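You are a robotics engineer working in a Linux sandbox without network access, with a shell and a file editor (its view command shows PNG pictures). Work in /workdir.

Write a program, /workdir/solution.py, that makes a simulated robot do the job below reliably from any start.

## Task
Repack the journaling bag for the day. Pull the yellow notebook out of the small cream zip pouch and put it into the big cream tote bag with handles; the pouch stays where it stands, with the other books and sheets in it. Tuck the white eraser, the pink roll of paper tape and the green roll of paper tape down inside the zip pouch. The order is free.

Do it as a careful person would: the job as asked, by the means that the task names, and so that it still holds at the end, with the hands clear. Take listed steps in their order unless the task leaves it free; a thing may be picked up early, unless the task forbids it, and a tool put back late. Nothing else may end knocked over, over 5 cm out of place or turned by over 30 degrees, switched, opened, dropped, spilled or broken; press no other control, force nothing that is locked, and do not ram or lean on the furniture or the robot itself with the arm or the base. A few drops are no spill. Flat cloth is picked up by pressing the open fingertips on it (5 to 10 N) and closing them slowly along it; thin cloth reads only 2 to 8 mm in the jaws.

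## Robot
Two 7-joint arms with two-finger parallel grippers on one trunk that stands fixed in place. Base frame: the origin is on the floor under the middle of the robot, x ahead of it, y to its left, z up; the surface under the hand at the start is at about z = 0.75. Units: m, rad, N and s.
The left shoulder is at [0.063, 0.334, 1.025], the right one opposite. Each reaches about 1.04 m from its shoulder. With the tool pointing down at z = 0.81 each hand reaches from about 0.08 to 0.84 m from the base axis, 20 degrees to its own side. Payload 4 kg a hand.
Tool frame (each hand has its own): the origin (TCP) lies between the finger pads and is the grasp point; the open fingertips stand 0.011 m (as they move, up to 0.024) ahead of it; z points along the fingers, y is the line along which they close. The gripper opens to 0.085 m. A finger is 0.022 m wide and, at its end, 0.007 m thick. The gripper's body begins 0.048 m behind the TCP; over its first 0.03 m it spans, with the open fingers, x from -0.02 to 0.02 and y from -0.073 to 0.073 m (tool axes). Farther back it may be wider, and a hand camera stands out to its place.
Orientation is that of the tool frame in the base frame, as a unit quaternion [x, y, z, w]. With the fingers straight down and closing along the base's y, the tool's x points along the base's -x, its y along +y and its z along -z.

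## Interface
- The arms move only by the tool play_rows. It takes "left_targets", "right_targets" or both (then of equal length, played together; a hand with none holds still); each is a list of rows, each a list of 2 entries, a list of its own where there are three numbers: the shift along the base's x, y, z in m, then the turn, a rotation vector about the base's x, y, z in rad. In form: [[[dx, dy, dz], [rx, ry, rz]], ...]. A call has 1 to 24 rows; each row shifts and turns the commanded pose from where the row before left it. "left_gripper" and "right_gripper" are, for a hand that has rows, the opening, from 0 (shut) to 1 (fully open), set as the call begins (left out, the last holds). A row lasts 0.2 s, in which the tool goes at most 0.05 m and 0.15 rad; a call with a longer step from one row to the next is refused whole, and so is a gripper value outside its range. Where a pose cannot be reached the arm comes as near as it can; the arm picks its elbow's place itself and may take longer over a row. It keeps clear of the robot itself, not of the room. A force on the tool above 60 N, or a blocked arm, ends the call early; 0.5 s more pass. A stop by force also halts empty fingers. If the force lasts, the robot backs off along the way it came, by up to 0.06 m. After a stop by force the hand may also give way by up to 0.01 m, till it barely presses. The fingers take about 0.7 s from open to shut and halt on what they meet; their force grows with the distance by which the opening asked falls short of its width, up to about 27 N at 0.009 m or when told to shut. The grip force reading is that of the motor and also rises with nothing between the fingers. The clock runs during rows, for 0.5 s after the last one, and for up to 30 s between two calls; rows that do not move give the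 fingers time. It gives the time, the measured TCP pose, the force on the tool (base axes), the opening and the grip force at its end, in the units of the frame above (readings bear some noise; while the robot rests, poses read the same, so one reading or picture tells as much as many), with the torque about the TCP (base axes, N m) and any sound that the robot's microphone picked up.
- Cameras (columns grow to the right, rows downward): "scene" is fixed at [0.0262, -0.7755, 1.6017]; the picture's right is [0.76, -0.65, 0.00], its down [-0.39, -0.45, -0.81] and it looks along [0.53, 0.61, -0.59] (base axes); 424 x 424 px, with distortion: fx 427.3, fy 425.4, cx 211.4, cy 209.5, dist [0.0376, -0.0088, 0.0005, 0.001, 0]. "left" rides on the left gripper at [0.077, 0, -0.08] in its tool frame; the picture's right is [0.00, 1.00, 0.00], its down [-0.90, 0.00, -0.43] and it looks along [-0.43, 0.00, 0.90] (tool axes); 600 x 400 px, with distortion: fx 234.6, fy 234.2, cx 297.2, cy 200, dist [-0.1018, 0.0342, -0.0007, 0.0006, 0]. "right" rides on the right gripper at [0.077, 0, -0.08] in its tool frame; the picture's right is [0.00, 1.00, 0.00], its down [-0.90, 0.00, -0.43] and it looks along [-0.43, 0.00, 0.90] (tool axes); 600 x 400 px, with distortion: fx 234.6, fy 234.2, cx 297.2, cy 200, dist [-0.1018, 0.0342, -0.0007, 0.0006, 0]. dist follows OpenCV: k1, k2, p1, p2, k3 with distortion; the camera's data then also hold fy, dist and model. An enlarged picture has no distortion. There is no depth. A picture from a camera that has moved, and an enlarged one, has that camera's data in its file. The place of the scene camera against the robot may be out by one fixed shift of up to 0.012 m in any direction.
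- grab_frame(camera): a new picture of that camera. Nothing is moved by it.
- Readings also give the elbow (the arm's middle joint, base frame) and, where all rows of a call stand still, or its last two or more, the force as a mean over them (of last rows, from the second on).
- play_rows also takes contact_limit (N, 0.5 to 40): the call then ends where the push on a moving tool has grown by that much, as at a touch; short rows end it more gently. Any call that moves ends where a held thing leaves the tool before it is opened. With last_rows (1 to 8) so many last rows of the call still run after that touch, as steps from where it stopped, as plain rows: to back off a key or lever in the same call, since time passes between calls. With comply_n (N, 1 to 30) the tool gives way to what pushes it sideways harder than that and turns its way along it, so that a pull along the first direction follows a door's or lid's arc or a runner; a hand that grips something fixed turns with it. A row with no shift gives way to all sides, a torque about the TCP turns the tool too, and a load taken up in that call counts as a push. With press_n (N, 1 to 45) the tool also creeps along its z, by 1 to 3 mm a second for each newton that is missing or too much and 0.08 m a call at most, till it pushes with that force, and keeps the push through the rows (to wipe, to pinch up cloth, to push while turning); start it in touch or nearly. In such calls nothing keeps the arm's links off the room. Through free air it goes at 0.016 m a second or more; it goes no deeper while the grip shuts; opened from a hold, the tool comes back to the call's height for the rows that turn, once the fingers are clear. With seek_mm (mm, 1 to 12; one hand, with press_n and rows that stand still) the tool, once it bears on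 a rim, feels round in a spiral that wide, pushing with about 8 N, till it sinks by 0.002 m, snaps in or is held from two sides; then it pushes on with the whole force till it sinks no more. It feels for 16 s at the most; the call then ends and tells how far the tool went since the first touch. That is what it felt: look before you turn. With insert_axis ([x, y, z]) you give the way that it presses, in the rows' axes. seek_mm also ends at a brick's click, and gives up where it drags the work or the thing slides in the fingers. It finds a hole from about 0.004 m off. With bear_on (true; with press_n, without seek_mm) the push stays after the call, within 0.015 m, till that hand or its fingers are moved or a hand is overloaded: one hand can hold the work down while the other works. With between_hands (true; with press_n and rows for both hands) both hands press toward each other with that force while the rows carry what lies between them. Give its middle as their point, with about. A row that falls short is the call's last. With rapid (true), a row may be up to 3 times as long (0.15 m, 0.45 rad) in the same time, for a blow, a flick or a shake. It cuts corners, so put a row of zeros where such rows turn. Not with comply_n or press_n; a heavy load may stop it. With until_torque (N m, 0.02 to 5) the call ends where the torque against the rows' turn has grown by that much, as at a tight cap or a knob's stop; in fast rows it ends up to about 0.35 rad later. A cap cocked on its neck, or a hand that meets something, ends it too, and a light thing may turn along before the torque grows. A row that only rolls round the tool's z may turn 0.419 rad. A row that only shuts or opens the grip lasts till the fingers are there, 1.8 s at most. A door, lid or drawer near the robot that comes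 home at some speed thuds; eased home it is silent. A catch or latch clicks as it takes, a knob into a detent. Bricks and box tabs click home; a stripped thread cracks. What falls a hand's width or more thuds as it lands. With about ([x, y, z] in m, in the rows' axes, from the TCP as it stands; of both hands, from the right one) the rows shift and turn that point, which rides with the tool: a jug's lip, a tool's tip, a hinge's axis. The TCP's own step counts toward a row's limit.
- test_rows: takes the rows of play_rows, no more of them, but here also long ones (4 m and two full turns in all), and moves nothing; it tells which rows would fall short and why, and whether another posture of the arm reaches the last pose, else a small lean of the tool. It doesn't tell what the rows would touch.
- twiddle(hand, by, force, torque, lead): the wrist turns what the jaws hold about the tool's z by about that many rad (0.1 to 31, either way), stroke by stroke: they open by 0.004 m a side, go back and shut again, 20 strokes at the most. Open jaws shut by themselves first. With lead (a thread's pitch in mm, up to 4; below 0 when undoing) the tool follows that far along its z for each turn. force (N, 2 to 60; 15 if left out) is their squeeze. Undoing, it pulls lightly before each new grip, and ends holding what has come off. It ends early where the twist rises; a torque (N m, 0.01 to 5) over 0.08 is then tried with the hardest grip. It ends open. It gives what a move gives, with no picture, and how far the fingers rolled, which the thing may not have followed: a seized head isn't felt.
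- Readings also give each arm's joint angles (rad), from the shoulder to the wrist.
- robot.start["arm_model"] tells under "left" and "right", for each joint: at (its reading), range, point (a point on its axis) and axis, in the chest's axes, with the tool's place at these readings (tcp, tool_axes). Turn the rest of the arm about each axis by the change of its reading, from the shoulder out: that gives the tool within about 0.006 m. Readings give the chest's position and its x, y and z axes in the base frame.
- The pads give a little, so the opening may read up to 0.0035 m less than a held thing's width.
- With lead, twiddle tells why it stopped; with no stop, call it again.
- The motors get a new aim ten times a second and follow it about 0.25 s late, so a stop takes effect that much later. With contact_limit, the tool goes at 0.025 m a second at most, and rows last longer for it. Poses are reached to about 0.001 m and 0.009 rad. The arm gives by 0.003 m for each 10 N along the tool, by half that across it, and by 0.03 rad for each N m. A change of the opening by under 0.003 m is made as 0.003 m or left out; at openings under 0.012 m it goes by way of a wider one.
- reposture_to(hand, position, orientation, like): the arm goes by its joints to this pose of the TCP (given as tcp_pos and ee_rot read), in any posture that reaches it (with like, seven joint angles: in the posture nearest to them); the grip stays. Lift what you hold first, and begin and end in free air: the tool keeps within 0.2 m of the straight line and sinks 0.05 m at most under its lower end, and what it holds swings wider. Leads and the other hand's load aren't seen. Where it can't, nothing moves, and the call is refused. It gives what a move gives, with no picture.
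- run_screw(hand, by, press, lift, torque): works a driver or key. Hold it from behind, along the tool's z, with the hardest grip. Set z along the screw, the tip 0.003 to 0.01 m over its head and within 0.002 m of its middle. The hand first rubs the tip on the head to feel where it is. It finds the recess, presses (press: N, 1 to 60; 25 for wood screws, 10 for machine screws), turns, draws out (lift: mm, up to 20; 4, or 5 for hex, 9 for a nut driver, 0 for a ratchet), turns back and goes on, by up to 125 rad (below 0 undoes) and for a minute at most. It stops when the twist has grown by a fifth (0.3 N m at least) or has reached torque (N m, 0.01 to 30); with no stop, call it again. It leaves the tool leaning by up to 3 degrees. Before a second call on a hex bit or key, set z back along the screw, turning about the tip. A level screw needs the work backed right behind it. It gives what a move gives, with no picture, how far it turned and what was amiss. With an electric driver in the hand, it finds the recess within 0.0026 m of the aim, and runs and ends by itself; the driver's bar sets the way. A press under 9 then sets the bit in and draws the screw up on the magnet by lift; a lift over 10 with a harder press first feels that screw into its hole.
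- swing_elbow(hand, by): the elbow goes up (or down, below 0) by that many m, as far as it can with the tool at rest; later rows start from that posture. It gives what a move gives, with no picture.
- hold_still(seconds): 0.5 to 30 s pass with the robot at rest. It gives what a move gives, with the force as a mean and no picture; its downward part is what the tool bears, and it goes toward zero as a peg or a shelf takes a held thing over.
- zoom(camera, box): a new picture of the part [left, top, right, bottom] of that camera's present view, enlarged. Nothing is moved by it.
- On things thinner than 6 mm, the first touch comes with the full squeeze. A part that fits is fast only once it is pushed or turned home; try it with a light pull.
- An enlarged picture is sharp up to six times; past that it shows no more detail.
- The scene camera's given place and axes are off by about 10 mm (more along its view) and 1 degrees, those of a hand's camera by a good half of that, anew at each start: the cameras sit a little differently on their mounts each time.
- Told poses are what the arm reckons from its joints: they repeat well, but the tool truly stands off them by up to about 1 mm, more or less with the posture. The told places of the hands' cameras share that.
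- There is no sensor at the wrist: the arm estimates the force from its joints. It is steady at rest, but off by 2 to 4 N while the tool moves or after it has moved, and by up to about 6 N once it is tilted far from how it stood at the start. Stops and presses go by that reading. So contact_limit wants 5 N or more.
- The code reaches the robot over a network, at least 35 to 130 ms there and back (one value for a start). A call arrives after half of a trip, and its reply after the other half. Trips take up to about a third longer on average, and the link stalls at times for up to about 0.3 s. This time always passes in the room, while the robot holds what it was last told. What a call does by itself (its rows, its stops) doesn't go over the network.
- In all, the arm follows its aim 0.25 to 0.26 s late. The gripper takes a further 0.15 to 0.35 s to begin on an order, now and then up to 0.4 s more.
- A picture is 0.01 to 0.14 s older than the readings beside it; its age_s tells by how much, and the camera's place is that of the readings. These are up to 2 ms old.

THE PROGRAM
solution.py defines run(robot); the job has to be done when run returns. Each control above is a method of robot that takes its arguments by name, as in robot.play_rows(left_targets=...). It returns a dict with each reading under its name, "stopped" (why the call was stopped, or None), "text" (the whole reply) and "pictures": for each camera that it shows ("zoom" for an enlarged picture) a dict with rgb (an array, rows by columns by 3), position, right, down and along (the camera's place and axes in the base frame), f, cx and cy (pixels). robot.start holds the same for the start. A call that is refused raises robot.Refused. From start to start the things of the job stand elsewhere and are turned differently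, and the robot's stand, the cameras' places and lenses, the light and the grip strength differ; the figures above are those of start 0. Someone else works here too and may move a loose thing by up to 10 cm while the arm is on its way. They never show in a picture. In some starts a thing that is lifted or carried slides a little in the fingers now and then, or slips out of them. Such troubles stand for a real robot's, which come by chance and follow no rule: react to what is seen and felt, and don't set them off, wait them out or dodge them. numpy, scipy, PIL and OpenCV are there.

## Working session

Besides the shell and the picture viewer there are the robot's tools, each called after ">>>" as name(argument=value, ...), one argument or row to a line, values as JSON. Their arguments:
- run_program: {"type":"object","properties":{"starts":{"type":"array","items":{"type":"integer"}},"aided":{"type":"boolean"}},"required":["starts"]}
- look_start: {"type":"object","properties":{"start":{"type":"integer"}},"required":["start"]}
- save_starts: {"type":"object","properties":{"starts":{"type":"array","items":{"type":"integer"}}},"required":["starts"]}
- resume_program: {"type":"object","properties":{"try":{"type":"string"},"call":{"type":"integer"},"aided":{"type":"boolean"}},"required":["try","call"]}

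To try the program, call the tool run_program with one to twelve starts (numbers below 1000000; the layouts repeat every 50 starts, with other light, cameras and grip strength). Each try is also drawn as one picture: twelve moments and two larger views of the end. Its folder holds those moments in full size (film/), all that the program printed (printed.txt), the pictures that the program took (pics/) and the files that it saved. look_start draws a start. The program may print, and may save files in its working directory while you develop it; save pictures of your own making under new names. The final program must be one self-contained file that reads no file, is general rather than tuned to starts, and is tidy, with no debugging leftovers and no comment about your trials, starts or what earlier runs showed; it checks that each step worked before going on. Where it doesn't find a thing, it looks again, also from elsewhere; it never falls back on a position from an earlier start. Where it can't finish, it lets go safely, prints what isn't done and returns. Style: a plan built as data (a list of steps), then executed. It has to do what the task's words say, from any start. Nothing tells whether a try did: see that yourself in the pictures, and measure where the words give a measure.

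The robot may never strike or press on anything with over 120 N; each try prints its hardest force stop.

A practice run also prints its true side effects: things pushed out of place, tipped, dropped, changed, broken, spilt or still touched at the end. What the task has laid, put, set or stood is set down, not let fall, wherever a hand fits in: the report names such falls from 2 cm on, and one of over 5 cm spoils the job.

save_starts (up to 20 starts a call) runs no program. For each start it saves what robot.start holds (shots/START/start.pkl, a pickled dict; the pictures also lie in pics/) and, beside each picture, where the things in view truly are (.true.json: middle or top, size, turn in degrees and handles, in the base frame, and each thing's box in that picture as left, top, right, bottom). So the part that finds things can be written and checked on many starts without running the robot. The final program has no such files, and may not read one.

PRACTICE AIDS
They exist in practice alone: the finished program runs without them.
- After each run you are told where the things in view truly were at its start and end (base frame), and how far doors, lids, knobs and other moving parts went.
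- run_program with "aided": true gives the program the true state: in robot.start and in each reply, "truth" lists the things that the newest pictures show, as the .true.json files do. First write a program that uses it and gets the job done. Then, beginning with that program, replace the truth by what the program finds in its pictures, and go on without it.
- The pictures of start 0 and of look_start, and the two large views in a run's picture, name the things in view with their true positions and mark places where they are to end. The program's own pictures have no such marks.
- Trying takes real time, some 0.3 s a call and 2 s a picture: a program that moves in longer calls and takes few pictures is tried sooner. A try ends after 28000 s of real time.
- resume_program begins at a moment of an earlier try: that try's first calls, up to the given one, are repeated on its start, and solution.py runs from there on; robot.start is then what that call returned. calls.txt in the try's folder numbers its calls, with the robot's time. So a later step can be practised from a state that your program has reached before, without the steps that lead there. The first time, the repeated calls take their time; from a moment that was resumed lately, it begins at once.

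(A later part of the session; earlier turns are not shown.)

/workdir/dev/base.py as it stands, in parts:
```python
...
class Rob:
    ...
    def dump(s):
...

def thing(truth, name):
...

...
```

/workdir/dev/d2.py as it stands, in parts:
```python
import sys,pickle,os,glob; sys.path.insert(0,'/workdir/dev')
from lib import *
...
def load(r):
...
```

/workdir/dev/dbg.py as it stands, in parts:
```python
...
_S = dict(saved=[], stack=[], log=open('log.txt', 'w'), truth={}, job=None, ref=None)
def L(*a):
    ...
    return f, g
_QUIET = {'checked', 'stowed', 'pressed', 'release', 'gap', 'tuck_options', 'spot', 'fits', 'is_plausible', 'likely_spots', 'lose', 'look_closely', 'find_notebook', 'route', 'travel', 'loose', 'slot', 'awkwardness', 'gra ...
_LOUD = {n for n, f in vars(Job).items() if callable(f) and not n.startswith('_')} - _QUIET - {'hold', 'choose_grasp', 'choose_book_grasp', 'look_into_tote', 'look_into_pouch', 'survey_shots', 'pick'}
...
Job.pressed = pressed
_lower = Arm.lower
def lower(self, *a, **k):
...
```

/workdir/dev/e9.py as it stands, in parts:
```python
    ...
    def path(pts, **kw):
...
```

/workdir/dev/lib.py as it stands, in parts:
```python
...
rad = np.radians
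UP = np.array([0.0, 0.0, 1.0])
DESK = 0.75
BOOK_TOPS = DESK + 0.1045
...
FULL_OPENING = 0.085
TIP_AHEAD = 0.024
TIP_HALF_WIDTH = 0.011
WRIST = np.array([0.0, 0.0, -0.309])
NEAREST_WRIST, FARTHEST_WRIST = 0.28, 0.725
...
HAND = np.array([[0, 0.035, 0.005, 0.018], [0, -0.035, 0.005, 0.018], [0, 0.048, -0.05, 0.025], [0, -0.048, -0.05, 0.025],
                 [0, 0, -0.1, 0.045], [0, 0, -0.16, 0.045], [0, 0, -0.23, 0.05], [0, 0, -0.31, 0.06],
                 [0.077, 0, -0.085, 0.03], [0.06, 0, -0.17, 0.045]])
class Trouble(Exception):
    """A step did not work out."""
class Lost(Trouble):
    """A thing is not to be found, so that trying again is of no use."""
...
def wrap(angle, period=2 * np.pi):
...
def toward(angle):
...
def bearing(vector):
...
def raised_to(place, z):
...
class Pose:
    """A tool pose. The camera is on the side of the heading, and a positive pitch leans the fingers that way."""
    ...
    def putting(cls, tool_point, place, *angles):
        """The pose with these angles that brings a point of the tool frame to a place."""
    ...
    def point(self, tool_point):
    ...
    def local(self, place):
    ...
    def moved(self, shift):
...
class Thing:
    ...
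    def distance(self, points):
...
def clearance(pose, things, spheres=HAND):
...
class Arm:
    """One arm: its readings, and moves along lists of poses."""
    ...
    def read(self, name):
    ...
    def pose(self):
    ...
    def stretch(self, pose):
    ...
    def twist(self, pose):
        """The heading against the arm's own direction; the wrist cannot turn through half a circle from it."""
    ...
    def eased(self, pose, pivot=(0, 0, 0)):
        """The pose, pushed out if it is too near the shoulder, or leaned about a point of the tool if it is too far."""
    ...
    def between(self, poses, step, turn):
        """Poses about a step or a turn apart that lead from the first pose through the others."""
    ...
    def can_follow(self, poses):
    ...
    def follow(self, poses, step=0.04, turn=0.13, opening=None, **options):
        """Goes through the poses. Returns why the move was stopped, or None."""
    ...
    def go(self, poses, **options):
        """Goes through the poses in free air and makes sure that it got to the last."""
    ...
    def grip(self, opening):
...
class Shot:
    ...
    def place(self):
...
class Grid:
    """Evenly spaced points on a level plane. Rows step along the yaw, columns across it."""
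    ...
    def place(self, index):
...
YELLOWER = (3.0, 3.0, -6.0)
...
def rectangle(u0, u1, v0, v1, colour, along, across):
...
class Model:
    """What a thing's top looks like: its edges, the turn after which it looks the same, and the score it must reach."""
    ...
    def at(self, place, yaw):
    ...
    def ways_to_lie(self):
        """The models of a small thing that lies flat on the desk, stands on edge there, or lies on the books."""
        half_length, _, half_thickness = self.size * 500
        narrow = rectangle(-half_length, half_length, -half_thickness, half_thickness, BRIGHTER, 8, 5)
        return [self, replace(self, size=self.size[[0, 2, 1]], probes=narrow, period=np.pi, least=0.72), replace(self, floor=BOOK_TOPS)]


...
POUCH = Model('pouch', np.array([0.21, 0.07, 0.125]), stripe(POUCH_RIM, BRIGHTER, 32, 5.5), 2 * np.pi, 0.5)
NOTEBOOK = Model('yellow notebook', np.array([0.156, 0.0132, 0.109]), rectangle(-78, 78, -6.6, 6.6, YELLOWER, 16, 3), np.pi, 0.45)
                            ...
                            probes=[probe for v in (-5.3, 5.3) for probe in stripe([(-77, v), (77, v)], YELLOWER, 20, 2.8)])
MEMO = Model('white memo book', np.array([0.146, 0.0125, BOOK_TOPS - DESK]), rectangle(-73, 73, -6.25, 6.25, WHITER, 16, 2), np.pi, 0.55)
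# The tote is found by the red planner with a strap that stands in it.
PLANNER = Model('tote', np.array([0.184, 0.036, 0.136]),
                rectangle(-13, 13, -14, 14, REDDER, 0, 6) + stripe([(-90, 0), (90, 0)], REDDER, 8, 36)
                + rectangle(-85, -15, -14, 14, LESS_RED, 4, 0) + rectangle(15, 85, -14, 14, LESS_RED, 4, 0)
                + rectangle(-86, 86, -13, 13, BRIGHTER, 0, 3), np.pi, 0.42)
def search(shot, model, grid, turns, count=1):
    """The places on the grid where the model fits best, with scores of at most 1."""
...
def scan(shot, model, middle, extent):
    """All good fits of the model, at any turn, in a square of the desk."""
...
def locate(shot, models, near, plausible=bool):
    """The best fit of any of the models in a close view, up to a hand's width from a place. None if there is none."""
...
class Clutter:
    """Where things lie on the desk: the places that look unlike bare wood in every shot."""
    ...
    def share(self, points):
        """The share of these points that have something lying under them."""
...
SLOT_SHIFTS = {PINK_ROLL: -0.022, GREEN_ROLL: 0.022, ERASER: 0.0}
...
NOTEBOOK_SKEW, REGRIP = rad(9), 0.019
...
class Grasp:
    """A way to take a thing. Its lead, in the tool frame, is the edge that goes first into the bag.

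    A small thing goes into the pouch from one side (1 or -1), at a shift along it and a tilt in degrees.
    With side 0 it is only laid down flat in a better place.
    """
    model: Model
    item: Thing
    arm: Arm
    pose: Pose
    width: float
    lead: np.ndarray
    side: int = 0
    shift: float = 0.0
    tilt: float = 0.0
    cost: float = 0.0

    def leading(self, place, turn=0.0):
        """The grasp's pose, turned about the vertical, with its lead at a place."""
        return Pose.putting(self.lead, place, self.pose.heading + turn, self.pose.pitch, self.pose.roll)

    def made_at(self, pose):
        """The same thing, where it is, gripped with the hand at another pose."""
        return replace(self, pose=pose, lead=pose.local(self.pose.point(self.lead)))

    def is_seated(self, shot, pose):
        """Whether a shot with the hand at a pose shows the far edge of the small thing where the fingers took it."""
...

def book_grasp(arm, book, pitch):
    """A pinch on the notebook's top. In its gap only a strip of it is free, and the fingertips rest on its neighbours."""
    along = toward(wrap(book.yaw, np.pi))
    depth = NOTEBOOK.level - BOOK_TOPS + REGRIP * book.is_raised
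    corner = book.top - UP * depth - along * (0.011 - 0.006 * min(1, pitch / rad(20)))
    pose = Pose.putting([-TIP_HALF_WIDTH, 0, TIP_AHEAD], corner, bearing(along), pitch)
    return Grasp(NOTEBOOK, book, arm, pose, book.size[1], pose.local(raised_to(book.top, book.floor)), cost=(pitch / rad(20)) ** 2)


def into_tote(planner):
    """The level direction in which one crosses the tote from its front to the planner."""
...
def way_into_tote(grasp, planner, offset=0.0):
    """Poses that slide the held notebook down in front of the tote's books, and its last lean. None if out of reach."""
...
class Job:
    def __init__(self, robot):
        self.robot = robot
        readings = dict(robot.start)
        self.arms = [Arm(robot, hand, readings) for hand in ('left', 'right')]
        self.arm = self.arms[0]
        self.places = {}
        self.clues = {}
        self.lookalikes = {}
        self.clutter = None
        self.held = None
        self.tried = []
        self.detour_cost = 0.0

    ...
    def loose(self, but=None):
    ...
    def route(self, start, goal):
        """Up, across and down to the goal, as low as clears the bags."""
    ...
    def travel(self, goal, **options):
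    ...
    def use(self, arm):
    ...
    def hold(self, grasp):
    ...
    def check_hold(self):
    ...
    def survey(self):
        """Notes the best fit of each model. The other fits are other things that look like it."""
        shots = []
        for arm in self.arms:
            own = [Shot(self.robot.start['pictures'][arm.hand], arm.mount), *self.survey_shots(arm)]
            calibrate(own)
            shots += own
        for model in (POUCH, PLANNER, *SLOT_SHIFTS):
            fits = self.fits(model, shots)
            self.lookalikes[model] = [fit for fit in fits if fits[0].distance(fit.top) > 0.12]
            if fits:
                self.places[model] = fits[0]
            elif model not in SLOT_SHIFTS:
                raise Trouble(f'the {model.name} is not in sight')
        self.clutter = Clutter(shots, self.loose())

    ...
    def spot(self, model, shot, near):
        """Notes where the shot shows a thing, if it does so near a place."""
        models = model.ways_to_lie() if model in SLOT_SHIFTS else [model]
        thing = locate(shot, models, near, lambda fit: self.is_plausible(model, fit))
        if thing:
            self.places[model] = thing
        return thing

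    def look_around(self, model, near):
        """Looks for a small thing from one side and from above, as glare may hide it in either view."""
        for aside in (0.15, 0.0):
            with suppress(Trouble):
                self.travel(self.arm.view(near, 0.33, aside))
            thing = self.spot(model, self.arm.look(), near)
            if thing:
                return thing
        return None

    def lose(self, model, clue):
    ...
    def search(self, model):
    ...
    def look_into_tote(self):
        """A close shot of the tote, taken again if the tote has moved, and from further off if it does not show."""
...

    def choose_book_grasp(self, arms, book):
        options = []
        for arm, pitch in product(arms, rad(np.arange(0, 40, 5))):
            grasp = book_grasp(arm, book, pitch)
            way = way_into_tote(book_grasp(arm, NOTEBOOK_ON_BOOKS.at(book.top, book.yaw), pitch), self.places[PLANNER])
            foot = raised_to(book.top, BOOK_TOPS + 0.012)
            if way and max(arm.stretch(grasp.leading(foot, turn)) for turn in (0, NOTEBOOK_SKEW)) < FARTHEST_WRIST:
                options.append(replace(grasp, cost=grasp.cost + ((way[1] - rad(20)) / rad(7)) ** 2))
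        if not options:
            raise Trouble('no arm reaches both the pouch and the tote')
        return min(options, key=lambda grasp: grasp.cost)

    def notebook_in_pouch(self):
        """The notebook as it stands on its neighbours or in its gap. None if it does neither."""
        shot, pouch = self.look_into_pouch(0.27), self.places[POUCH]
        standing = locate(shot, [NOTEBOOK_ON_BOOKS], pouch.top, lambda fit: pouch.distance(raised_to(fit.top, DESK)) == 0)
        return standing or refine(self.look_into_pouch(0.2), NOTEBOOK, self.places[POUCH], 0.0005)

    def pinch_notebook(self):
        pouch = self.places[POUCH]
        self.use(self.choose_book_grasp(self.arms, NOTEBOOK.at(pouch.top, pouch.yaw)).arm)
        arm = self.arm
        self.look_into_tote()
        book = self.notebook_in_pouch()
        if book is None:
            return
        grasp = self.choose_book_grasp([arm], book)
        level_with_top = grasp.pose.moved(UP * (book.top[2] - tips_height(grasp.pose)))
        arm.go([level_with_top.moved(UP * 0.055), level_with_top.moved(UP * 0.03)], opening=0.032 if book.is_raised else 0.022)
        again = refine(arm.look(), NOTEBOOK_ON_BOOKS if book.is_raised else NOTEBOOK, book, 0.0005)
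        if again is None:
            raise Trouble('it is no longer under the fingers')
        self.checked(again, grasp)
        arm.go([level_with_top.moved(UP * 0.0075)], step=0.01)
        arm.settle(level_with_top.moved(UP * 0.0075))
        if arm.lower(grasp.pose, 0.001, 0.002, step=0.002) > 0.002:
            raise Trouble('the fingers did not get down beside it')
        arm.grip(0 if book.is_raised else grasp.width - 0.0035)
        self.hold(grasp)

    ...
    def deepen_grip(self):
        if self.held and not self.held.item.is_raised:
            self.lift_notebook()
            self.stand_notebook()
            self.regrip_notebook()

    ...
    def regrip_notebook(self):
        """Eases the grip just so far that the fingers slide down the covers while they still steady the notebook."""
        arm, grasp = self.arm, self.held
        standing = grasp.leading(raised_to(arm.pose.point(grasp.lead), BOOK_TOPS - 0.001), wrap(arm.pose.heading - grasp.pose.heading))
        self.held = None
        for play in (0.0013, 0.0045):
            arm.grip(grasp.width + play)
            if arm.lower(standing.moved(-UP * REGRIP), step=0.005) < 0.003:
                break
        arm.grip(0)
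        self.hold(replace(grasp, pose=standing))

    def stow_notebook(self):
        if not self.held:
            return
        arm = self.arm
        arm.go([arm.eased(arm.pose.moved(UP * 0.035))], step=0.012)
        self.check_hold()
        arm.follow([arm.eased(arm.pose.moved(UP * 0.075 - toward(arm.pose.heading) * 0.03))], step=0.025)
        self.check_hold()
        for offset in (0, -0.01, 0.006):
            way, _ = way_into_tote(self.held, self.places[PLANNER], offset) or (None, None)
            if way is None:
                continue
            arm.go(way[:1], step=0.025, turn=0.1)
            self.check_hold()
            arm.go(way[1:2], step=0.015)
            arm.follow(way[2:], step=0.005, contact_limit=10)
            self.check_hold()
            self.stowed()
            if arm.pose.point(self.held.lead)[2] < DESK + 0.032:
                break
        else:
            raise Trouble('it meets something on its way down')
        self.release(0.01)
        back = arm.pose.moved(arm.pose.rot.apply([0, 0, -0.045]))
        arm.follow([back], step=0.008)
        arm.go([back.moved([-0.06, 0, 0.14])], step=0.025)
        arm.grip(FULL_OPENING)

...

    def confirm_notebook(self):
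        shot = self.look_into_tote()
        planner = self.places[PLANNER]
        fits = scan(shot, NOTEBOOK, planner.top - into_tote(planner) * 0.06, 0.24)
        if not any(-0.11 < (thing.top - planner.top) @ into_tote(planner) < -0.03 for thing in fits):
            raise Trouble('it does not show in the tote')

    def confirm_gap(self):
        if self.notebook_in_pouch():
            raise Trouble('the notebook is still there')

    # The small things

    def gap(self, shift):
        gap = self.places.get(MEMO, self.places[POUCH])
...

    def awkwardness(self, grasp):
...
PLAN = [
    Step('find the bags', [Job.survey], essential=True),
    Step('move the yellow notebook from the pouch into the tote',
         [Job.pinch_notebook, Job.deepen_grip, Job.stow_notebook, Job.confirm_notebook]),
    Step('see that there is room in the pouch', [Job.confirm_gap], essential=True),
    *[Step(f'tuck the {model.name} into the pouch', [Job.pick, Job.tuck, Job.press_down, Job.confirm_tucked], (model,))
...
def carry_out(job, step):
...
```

```bash
cd /workdir/dev; python - <<'EOF'
s = open('find.py').read()
old = '''MEMO = Model('''
new = '''FALLEN_NOTEBOOK = replace(NOTEBOOK, size=NOTEBOOK.size[[0, 2, 1]], probes=rectangle(-78, 78, -54.5, 54.5, YELLOWER, 12, 8), least=0.55)
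MEMO = Model('''
s = s.replace(old, new, 1)
s = s.replace('"""The models of a small thing that lies flat', '"""The models of a loose thing that lies flat')
open('find.py', 'w').write(s)

s = open('job.py').read()
def rep(old, new):
    global s
    assert s.count(old) == 1, old
    s = s.replace(old, new)

rep('''    With side 0 it is only laid down flat in a better place.
''', '''    With side 0 it is only laid down flat in a better place. A shallow grasp holds the notebook by a narrow strip.
''')
rep('''    cost: float = 0.0

    def leading''', '''    cost: float = 0.0
    shallow: bool = False

    def leading''')
rep('''def book_grasp(arm, book, pitch):''', '''def book_grasp(arm, book, pitch, shallow):''')
rep('''REGRIP * book.is_raised''', '''REGRIP * (not shallow)''')
rep('''    return Grasp(NOTEBOOK, book, arm, pose, book.size[1], pose.local(raised_to(book.top, book.floor)), cost=(pitch / rad(20)) ** 2)
''', '''    foot = pose.local(raised_to(book.top, book.floor))
    return Grasp(NOTEBOOK, book, arm, pose, book.size[1], foot, cost=(pitch / rad(20)) ** 2, shallow=shallow)


def way_to_tilt(book, heading, side, count):
    """Poses that tilt the fallen notebook up to one side, with a fingertip against its edge and the other on its cover."""
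    over = side * toward(heading + np.pi / 2)
    foot = raised_to(book.top + over * book.size[1] / 2, DESK)
    return [Pose.putting([0, side * FULL_OPENING / 2, OPEN_TIP_AHEAD], foot + book.size[1] * (UP * np.sin(angle) - over * np.cos(angle)),
                         heading, 0, side * (rad(7) - min(angle, rad(75)))) for angle in np.linspace(0, np.pi / 2, count)]
''')
rep('''        self.lookalikes = {}
''', '''        self.lookalikes = {FALLEN_NOTEBOOK: []}
''')
rep('''        if model not in SLOT_SHIFTS:
            return True
''', '''        if model in (POUCH, PLANNER):
            return True
''')
rep('''        models = model.ways_to_lie() if model in SLOT_SHIFTS else [model]
''', '''        models = [model] if model in (POUCH, PLANNER) else model.ways_to_lie()
''')
rep('''"""Looks for a small thing from one side''', '''"""Looks for a loose thing from one side''')

i, j = s.index('    def choose_book_grasp'), s.index('    def notebook_in_pouch')
s = s[:i] + '''    def choose_book_grasp(self, arms, book):
        shallow = not book.is_raised and self.places[POUCH].distance(book.top) == 0
        options = []
        for arm, pitch in product(arms, rad(np.arange(0, 40, 5))):
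            grasp = book_grasp(arm, book, pitch, shallow)
            way = way_into_tote(book_grasp(arm, book, pitch, False), self.places[PLANNER])
            foot = raised_to(book.top, BOOK_TOPS + 0.012)
            if way and max(arm.stretch(grasp.leading(foot, turn)) for turn in (0, NOTEBOOK_SKEW)) < FARTHEST_WRIST:
                options.append(replace(grasp, cost=grasp.cost + ((way[1] - rad(20)) / rad(7)) ** 2))
        if not options:
            raise Trouble('no arm reaches both the notebook and the tote')
        return min(options, key=lambda grasp: grasp.cost)

''' + s[j:]

i, j = s.index('    def pinch_notebook'), s.index("        grasp = self.choose_book_grasp([arm], book)")
s = s[:i] + '''    def notebook_in_tote(self):
        shot, planner = self.look_into_tote(), self.places[PLANNER]
        fits = scan(shot, NOTEBOOK, planner.top - into_tote(planner) * 0.06, 0.24)
        return any(-0.11 < (thing.top - planner.top) @ into_tote(planner) < -0.03 for thing in fits)

    def pinch_notebook(self):
        pouch = self.places[POUCH]
        self.use(self.choose_book_grasp(self.arms, NOTEBOOK.at(pouch.top, pouch.yaw)).arm)
        stowed = self.notebook_in_tote()
        book = self.notebook_in_pouch()
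        if book is None:
            if stowed:
                return
            book = self.raise_fallen_notebook()
        arm = self.arm
''' + s[j:]
rep('''opening=0.032 if book.is_raised else 0.022)''', '''opening=0.022 if grasp.shallow else 0.032)''')
rep('''        arm.go([level_with_top.moved(UP * 0.055), level_with_top.moved(UP * 0.03)], ''', '''        arm.go([level_with_top.moved(UP * 0.055), level_with_top.moved(UP * 0.03)], ''')
rep('''        arm.grip(0 if book.is_raised else grasp.width - 0.0035)''', '''        arm.grip(grasp.width - 0.0035 if grasp.shallow else 0)''')
rep('''        if self.held and not self.held.item.is_raised:''', '''        if self.held and self.held.shallow:''')
rep('''        self.hold(replace(grasp, pose=standing))''', '''        self.hold(replace(grasp, pose=standing, shallow=False))''')
rep('''        arm.go([arm.eased(arm.pose.moved(UP * 0.035))], step=0.012)
        self.check_hold()
''', '''        arm.go([arm.eased(arm.pose.moved(UP * (BOOK_TOPS + 0.035 - arm.pose.point(self.held.lead)[2])))], step=0.012)
        self.check_hold()
''')
i, j = s.index('    def confirm_notebook'), s.index('    def confirm_gap')
s = s[:i] + '''    def confirm_notebook(self):
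        if not self.notebook_in_tote():
            raise Trouble('it does not show in the tote')

''' + s[j:]
rep('''    # The small things
''', '''    # A notebook that has fallen on the desk

    def tilt_options(self, book):
        """Ways to slide the notebook to a free spot and tilt it up toward the shoulder: cost, arm, slide, heading and side."""
        things = self.bags + self.loose()
        start = max((Pose(book.top + UP * OPEN_TIP_AHEAD, book.yaw + turn) for turn in (np.pi / 2, -np.pi / 2)),
                    key=lambda pose: clearance(pose, things))
        outline = Grid(np.zeros(3), np.pi / 2, *book.size[:2] + 0.01, 0.008).points.reshape(-1, 3)
        spots = Grid(book.top, 0, 0.32, 0.32, 0.04).points.reshape(-1, 3)
        for arm, spot, skew, side in product(self.arms, spots, (-0.4, 0, 0.4), (1, -1)):
            heading = bearing(spot - arm.shoulder) + skew + side * np.pi / 2
            there, turn = start.moved(spot - book.top), wrap(heading - book.yaw, np.pi)
            slide = [start, there, replace(there, heading=there.heading + turn)]
            tilt = way_to_tilt(replace(book, top=spot), heading, side, 4)
            if all(NEAREST_WRIST < arm.stretch(pose) < FARTHEST_WRIST for pose in slide + tilt) and abs(arm.twist(slide[-1])) < 2.7:
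                swept = np.array([pose.point(outline) for pose in arm.between(slide, 0.04, 0.3)])
                brushed = self.clutter.share(swept) + sum((thing.distance(swept) == 0).mean() for thing in things)
                crowding = max(0, 0.03 - min(clearance(pose, things) for pose in slide[1:] + tilt))
                cost = 15 * brushed * len(swept) + 100 * crowding + self.clutter.share(tilt[-1].point(HAND[:, :3]))
                yield cost + 3 * np.linalg.norm(spot - book.top) + 0.3 * abs(turn) + 0.5 * abs(skew), arm, slide, heading, side

    def slide_notebook(self, book):
        """Draws the notebook along under both open fingertips. Returns the heading and the side for tilting it there."""
        for _, arm, slide, heading, side in sorted(self.tilt_options(book), key=lambda option: option[0])[:10]:
            self.use(arm)
            tilt = way_to_tilt(FALLEN_NOTEBOOK.at(slide[-1].pos, heading), heading, side, 4)
            if arm.can_follow(self.route(arm.pose, slide[0]) + slide[1:] + tilt):
                self.travel(slide[0].moved(UP * 0.02), opening=FULL_OPENING)
                arm.follow([pose.moved(-UP * 0.005) for pose in slide], step=0.006, turn=0.06)
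                self.places[FALLEN_NOTEBOOK] = FALLEN_NOTEBOOK.at(arm.pose.pos, heading)
                arm.follow([arm.pose.moved(UP * 0.04)], step=0.01)
                return heading, side
        raise Lost('no arm can tilt the fallen notebook up')

    def tilt_notebook(self, book, heading, side):
        arm = self.arm
        heading += wrap(book.yaw - heading, np.pi)
        over = side * toward(heading + np.pi / 2)
        way = way_to_tilt(book, heading, side, 36)
        self.travel(way[0].moved(UP * 0.025 - over * 0.008))
        arm.go([way[0].moved(UP * 0.004 - over * 0.008), way[0].moved(UP * 0.004 + over * 0.002)], step=0.006)
        arm.follow([way[0].moved(over * 0.002 - UP * 0.01)], step=0.004)
        self.probe('down')
        arm.grip(FULL_OPENING - 0.011)
        self.probe('grip')
        way = [pose.moved(arm.pose.pos - way[0].pos) for pose in way]
        for part in (way[:10], way[10:20], way[20:26], way[26:30], way[30:]):
            self.probe(arm.follow(part))
        self.places[FALLEN_NOTEBOOK] = NOTEBOOK.at(book.top + over * 0.065, heading)
        arm.follow([arm.pose.moved(UP * 0.025 + over * 0.002)], step=0.004)
        self.probe('off')
        arm.follow([arm.pose.moved(UP * 0.1 + over * 0.03)], step=0.02, opening=FULL_OPENING)

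    def probe(self, tag):
        pass

    def see_fallen_notebook(self):
        self.lose(FALLEN_NOTEBOOK, self.places.get(FALLEN_NOTEBOOK, self.places[POUCH]).top)
        self.search(FALLEN_NOTEBOOK)
        return self.places[FALLEN_NOTEBOOK]

    def raise_fallen_notebook(self):
        """Finds the notebook on the desk and stands it on its edge, as it is too wide for the fingers while it lies."""
        for _ in range(3):
            book = self.see_fallen_notebook()
            if book.is_on_edge:
                self.use(self.choose_book_grasp(self.arms, book).arm)
                return book
            if book.is_raised:
                raise Lost('the notebook lies across the pouch')
            heading, side = self.slide_notebook(book)
            self.tilt_notebook(self.see_fallen_notebook(), heading, side)
        raise Trouble('it does not stand up')

    # The small things
''')
open('job.py', 'w').write(s)
s = open('head.py').read()
s = s.replace("TIP_AHEAD = 0.024\n", "TIP_AHEAD, OPEN_TIP_AHEAD = 0.024, 0.011\n")
open('head.py', 'w').write(s)
s = open('dbg.py').read()
s = s.replace("'checked', 'stowed',", "'probe', 'tilt_options', 'checked', 'stowed',")
s = s.replace("_lower = Arm.lower", '''def probe(self, tag):
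    arm = self.arm
    T = {t['name']: t for t in arm.robot.grab_frame(camera=arm.hand).get('truth') or []}
    t, c = T.get('yellow notebook'), T.get('yellow notebook cover')
    L('  ', str(tag)[:70], 'w %.1f' % (arm.opening * 1e3), 'g', arm.read('grasp_force'), 'roll %.1f' % np.degrees(arm.pose.roll), arm.pose.pos * 1e3, 'F', arm.read('wrist_force'), t and (t['centre'], t.get('tilt')), c and c['now'])
Job.probe = probe
_lower = Arm.lower''')
open('dbg.py', 'w').write(s)
EOF
grep -n "def view" -A10 arm.py | head -3; sh build.sh
cat > x12.py <<'EOF'

def run(robot):
    job = Job(robot); _S['job'] = job; job.arm = job.arms[1]
    try:
        sys.path.insert(0, '/workdir/dev')
        st = pickle.loads(STATE)
        for arm, m in zip(job.arms, st['mounts']): arm.mount[:] = m
        job.places[POUCH] = POUCH.at(*st['pouch']); job.places[PLANNER] = PLANNER.at(*st['planner'])
        for m in SLOT_SHIFTS: job.places[m] = m.at(*st[m.name])
        job.lookalikes.update({m: [] for m in (POUCH, PLANNER, *SLOT_SHIFTS)})
        job.clutter = Clutter([], []); job.clutter.taken = np.unpackbits(st['taken'])[:job.clutter.taken.size].reshape(job.clutter.taken.shape) > 0
        for step in PLAN[1:2]: print(step.aim, carry_out(job, step))
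    finally:
        pickle.dump(_S['saved'], open('saved.pkl', 'wb'))
EOF
cat > state.py <<'EOF'
# python state.py RUN_DIR -> ../solution.py for a resume with the survey's results put in
from d2 import *
import zlib, base64
S = [s for s in load(sys.argv[1]) if s.tag == 'survey_shots'][:6]
class J(Job):
    def __init__(self): self.places = {}
job = J(); st = dict(mounts=[S[0].mount.tolist(), S[3].mount.tolist()])
for key, m in [('pouch', POUCH), ('planner', PLANNER)] + [(m.name, m) for m in SLOT_SHIFTS]:
    f = job.fits(m, S)[0]; job.places[m] = f; st[key] = (f.top.tolist(), float(f.yaw))
st['taken'] = np.packbits(Clutter(S, job.loose()).taken)
open('st.txt', 'w').write('\nimport zlib, base64\nSTATE = zlib.decompress(base64.b64decode(%r))\n' % base64.b64encode(zlib.compress(pickle.dumps(st))))
print({k: v for k, v in st.items() if k != 'taken'})
EOF
python state.py /workdir/runs/044_start337 && cat lib.py dbg.py st.txt x12.py > ../solution.py
python - <<'EOF'
import sys, time; sys.path.insert(0,'/workdir/dev')
from d2 import *
S = load('/workdir/runs/044_start337')
for k in (11, 12, 14, 15):
    t = time.time()
    for m in FALLEN_NOTEBOOK.ways_to_lie():
        f = locate(S[k], [replace(m, least=0.2)], np.array([0.67, -0.155, 0.75]))
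        print(k, S[k].tag, f and (f.top, np.degrees(f.yaw), f.score))
    print(time.time() - t)
EOF
```

```text
52:    def view(self, place, rise, aside=0.0):
53-        """A pose from which the camera looks down on a place, as nearly from above (or from aside) as the arm reaches."""
54-        heading = bearing(place - self.shoulder)
{'mounts': [[-0.0007959697132099272, -0.004436741101381587, -0.007270798722918514, 0.0034586436470776995, -0.012121577110300628, 0.01295985505968236], [0.004040876029330265, 0.0014657854217023263, -0.007448282531171169, -0.0006625314912759191, 0.0016334592773996532, -0.0012702892682477603]], 'pouch': ([0.6740201018796655, -0.1568729230425861, 0.875], 6.1607142857142865), 'planner': ([0.9740201018796655, 0.03062707695741393, 0.886], 1.5964673913043481), 'pink roll': ([0.49761048799916036, 0.1280293348272586, 0.765], 0.0), 'green roll': ([0.5456104879991603, 0.3540293348272586, 0.765], 0.0), 'eraser': ([0.401519079635808, -0.10949717777585621, 0.762], 2.661290322580645)}
11 look_into_pouch (array([ 0.65, -0.06,  0.76]), np.float64(172.9891804529601), np.float32(0.57177776))
11 look_into_pouch (array([ 0.68, -0.14,  0.86]), np.float64(174.69703541921547), np.float32(0.7996041))
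11 look_into_pouch (array([ 0.68, -0.11,  0.87]), np.float64(174.1644784942541), np.float32(0.44299746))
1.208085536956787
12 look_into_pouch (array([ 0.65, -0.06,  0.76]), np.float64(173.81556188824496), np.float32(0.58595854))
12 look_into_pouch (array([ 0.68, -0.14,  0.86]), np.float64(175.33977653554808), np.float32(0.8199771))
12 look_into_pouch (array([ 0.65, -0.14,  0.87]), np.float64(83.75834947409247), np.float32(0.4451458))
1.2852914333343506
14 look_into_tote None
14 look_into_tote (array([0.84, 0.03, 0.86]), np.float64(112.4796953582145), np.float32(0.39710644))
14 look_into_tote None
0.6513152122497559
15 look_into_pouch (array([ 0.65, -0.06,  0.76]), np.float64(172.9891804529601), np.float32(0.56284535))
15 look_into_pouch (array([ 0.68, -0.14,  0.86]), np.float64(175.28468443986245), np.float32(0.8036328))
15 look_into_pouch (array([ 0.67, -0.1 ,  0.87]), np.float64(174.1644784942541), np.float32(0.4231432))
1.181424617767334
```

```bash
cd /workdir/dev; wc -l head.py arm.py cam.py find.py job.py dbg.py; cat build.sh; cat head.py arm.py
```

```text
  143 head.py
  149 arm.py
  119 cam.py
  188 find.py
  762 job.py
  105 dbg.py
 1466 total
cd /workdir/dev; cat head.py arm.py cam.py find.py job.py > lib.py; cat lib.py dbg.py > ../solution.py; python -m py_compile ../solution.py
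"""Repack the journaling bag: yellow notebook into the tote, eraser and tape rolls into the zip pouch."""
from contextlib import suppress
from dataclasses import dataclass, replace
from functools import cache
from itertools import combinations, product

import cv2
import numpy as np
from scipy import ndimage
from scipy.optimize import least_squares
from scipy.spatial.transform import Rotation

rad = np.radians
UP = np.array([0.0, 0.0, 1.0])
DESK = 0.75
BOOK_TOPS = DESK + 0.1045

FINGERS_DOWN = Rotation.from_quat([1, 0, 0, 0])
CAMERA = np.array([0.077, 0.0, -0.08])
CAMERA_TILT = rad(25.5)
FULL_OPENING = 0.085
TIP_AHEAD, OPEN_TIP_AHEAD = 0.024, 0.011
TIP_HALF_WIDTH = 0.011
WRIST = np.array([0.0, 0.0, -0.309])
NEAREST_WRIST, FARTHEST_WRIST = 0.28, 0.725
# Spheres that cover a hand: x, y, z in the tool frame, and radius.
HAND = np.array([[0, 0.035, 0.005, 0.018], [0, -0.035, 0.005, 0.018], [0, 0.048, -0.05, 0.025], [0, -0.048, -0.05, 0.025],
                 [0, 0, -0.1, 0.045], [0, 0, -0.16, 0.045], [0, 0, -0.23, 0.05], [0, 0, -0.31, 0.06],
                 [0.077, 0, -0.085, 0.03], [0.06, 0, -0.17, 0.045]])


class Trouble(Exception):
    """A step did not work out."""


class Lost(Trouble):
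    """A thing is not to be found, so that trying again is of no use."""


# ---------------------------------------------------------------- geometry

def wrap(angle, period=2 * np.pi):
    return (angle + period / 2) % period - period / 2


def toward(angle):
    return np.array([np.cos(angle), np.sin(angle), 0.0])


def bearing(vector):
    return np.arctan2(vector[1], vector[0])


def raised_to(place, z):
    return np.array([place[0], place[1], z])


@dataclass(eq=False)
class Pose:
    """A tool pose. The camera is on the side of the heading, and a positive pitch leans the fingers that way."""
    pos: np.ndarray
    heading: float = 0.0
    pitch: float = 0.0
    roll: float = 0.0

    @classmethod
    def of(cls, pos, rot):
        heading, nod, roll = (rot * FINGERS_DOWN.inv()).as_euler('ZYX')
        return cls(np.array(pos, float), heading, -nod, roll)

    @classmethod
    def putting(cls, tool_point, place, *angles):
        """The pose with these angles that brings a point of the tool frame to a place."""
        return cls(place - cls(np.zeros(3), *angles).point(tool_point), *angles)

    @property
    def rot(self):
        return Rotation.from_euler('ZYX', [self.heading, -self.pitch, self.roll]) * FINGERS_DOWN

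    def point(self, tool_point):
        return self.pos + self.rot.apply(tool_point)

    def local(self, place):
        return self.rot.inv().apply(place - self.pos)

    def moved(self, shift):
        return replace(self, pos=self.pos + shift)

    def is_near(self, other, shift=0.006, turn=0.04):
        return np.linalg.norm(self.pos - other.pos) < shift and (self.rot * other.rot.inv()).magnitude() < turn

    def at_height(self, z):
        return replace(self, pos=raised_to(self.pos, z))


@dataclass(eq=False)
class Thing:
    """An upright box: the middle of its top, the direction of its length, its size, and how well a picture fitted it."""
    top: np.ndarray
    yaw: float
    size: np.ndarray
    score: float = 0.0

    @property
    def floor(self):
        return self.top[2] - self.size[2]

    @property
    def is_raised(self):
        return self.floor > DESK + 0.01

    @property
    def is_on_edge(self):
        return self.size[2] > self.size[1]

    @property
    def is_round(self):
        return self.size[0] == self.size[1]

    @property
    def along(self):
        return toward(self.yaw)

    @property
    def across(self):
        return toward(self.yaw + np.pi / 2)

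    def shift_from(self, other):
        """How far the ends of this thing are from where the other's are."""
        turn = 0 if self.is_round else abs(wrap(self.yaw - other.yaw, np.pi))
        return np.linalg.norm(self.top - other.top) + turn * self.size[0] / 2 + abs(self.size - other.size).sum()

    def distance(self, points):
        d = points - self.top
        outside = np.stack([abs(d @ self.along) - self.size[0] / 2, abs(d @ self.across) - self.size[1] / 2, d[..., 2]])
        return np.linalg.norm(np.maximum(outside, 0), axis=0)


def clearance(pose, things, spheres=HAND):
    centres = pose.point(spheres[:, :3])
    return min(((thing.distance(centres) - spheres[:, 3]).min() for thing in things), default=1.0)


# ---------------------------------------------------------------- arms


class Arm:
    """One arm: its readings, and moves along lists of poses."""

    def __init__(self, robot, hand, readings):
        self.robot, self.hand, self.readings = robot, hand, readings
        self.side = 1 if hand == 'left' else -1
        self.shoulder = np.add(robot.start['chest position'], [0.06, 0.333 * self.side, 0.0])
        self.mount = np.zeros(6)
        self.asked = FULL_OPENING
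        self.rest = Pose(np.array([0.35, 0.48 * self.side, 1.2]), 0.4 * self.side, rad(15))

    def call(self, control, **arguments):
        reply = getattr(self.robot, control)(**arguments)
        self.readings.update(reply)
        return reply

    def read(self, name):
        return self.readings[f'{self.hand}_{name}']

    @property
    def pose(self):
        return Pose.of(self.read('tcp_pos'), Rotation.from_quat(self.read('ee_rot')))

    @property
    def opening(self):
        return self.read('grip_width')

    def stretch(self, pose):
        return np.linalg.norm(pose.point(WRIST) - self.shoulder)

    def twist(self, pose):
        """The heading against the arm's own direction; the wrist cannot turn through half a circle from it."""
        return wrap(pose.heading - bearing(pose.pos - self.shoulder))

    def eased(self, pose, pivot=(0, 0, 0)):
        """The pose, pushed out if it is too near the shoulder, or leaned about a point of the tool if it is too far."""
        if self.stretch(pose) < NEAREST_WRIST:
            return pose.moved((pose.point(WRIST) - self.shoulder) * (NEAREST_WRIST / self.stretch(pose) - 1))
        place = pose.point(pivot)
        axis = np.cross(pose.point(WRIST) - place, self.shoulder - place)
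        nudge = Rotation.from_rotvec(axis / np.linalg.norm(axis) * rad(1))
        for _ in range(60):
            if self.stretch(pose) <= FARTHEST_WRIST:
                break
            rot = nudge * pose.rot
            pose = Pose.of(place - rot.apply(pivot), rot)
        return pose

    def view(self, place, rise, aside=0.0):
        """A pose from which the camera looks down on a place, as nearly from above (or from aside) as the arm reaches."""
        heading = bearing(place - self.shoulder)
        for lean in np.linspace(0, 1, 21):
            spot = place + UP * rise - toward(heading) * 0.2 * lean ** 3 + toward(heading + np.pi / 2) * self.side * aside
            pose = Pose.putting(CAMERA, spot, heading, CAMERA_TILT + rad(40) * min(1, 1.4 * lean))
            if self.stretch(pose) < FARTHEST_WRIST - 0.02:
                break
        return self.eased(pose)

    def between(self, poses, step, turn):
        """Poses about a step or a turn apart that lead from the first pose through the others."""
        out = [poses[0]]
        for a, b in zip(poses, poses[1:]):
            swing = wrap(bearing(b.pos - self.shoulder) - bearing(a.pos - self.shoulder))
            turns = np.array([self.twist(b) - self.twist(a) + swing, b.pitch - a.pitch, b.roll - a.roll])
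            if abs(wrap(turns[0])) < 0.3:
                turns[0] = wrap(turns[0])
            angle = np.hypot(abs(turns[0]) + abs(turns[2]), turns[1])
            count = int(max(np.linalg.norm(b.pos - a.pos) / step, angle / turn)) + 1
            for share in np.arange(1, count) / count:
                angles = np.add([a.heading, a.pitch, a.roll], share * turns)
                out.append(self.eased(Pose(a.pos + share * (b.pos - a.pos), *angles)))
            out.append(b)
        return out

    def rows(self, poses, step, turn):
        rows = []
        path = self.between([self.pose, *poses], step, turn)
        for a, b in zip(path, path[1:]):
            shift, rotation = b.pos - a.pos, (b.rot * a.rot.inv()).as_rotvec()
            parts = int(max(np.linalg.norm(shift) / step, np.linalg.norm(rotation) / turn) / 1.14) + 1
            rows += [[(shift / parts).tolist(), (rotation / parts).tolist()]] * parts
        return rows

    def can_follow(self, poses):
        try:
            reply = self.robot.test_rows(**{f'{self.hand}_targets': self.rows(poses, 0.5, 0.7)})
        except self.robot.Refused:
            return False
        return 'fall short' not in reply['text']

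    def follow(self, poses, step=0.04, turn=0.13, opening=None, **options):
        """Goes through the poses. Returns why the move was stopped, or None."""
        rows = self.rows(poses, step, turn)
        if opening is not None:
            self.asked = opening
            options[f'{self.hand}_gripper'] = opening / FULL_OPENING
        for first in range(0, len(rows), 24):
            reply = self.call('play_rows', **{f'{self.hand}_targets': rows[first:first + 24]}, **options)
            if reply['stopped'] or 'out of reach' in reply['text']:
                return reply['stopped']
        return None

    def go(self, poses, **options):
        """Goes through the poses in free air and makes sure that it got to the last."""
        for way in (poses, poses[-1:]):
            stopped = self.follow(way, **options)
            if stopped:
                raise Trouble(f'the {self.hand} arm was stopped: {stopped}')
            if self.pose.is_near(poses[-1]):
                return
            if not self.pose.is_near(poses[-1], 0.025, 0.15):
                break
        raise Trouble(f'the {self.hand} arm fell short')

    def settle(self, goal):
        for _ in range(2):
            if not self.pose.is_near(goal, 0.0006, 0.006):
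                self.go([goal])

    def lower(self, goal, beyond=0.0, slack=0.003, step=0.003, limit=5):
        """Feels its way down to a pose, or a little beyond. Returns how far above the pose it came to rest."""
        for _ in range(2):
            self.follow([goal.moved(-UP * beyond)], step=step, contact_limit=limit)
            height = self.pose.pos[2] - goal.pos[2]
            if height < slack:
                break
        return height

    def unwind(self, goal):
        """Goes to a high pose by way of the joints, so that the arm is in its usual posture there."""
        usual = [-self.side * bearing(goal.pos - self.shoulder), 0.3, 0, 1.2, 0, 1.6, -self.side * self.twist(goal)]
        try:
            self.call('reposture_to', hand=self.hand, position=goal.pos.tolist(), orientation=goal.rot.as_quat().tolist(), like=usual)
        except self.robot.Refused:
            self.follow([goal])

    def grip(self, opening):
        self.asked = min(opening, FULL_OPENING)
        still = [[[0, 0, 0], [0, 0, 0]]] * 4
        self.call('play_rows', **{f'{self.hand}_targets': still, f'{self.hand}_gripper': self.asked / FULL_OPENING})

    def look(self):
        self.call('hold_still', seconds=0.5)
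        return Shot(self.call('grab_frame', camera=self.hand)['pictures'][self.hand], self.mount)
```

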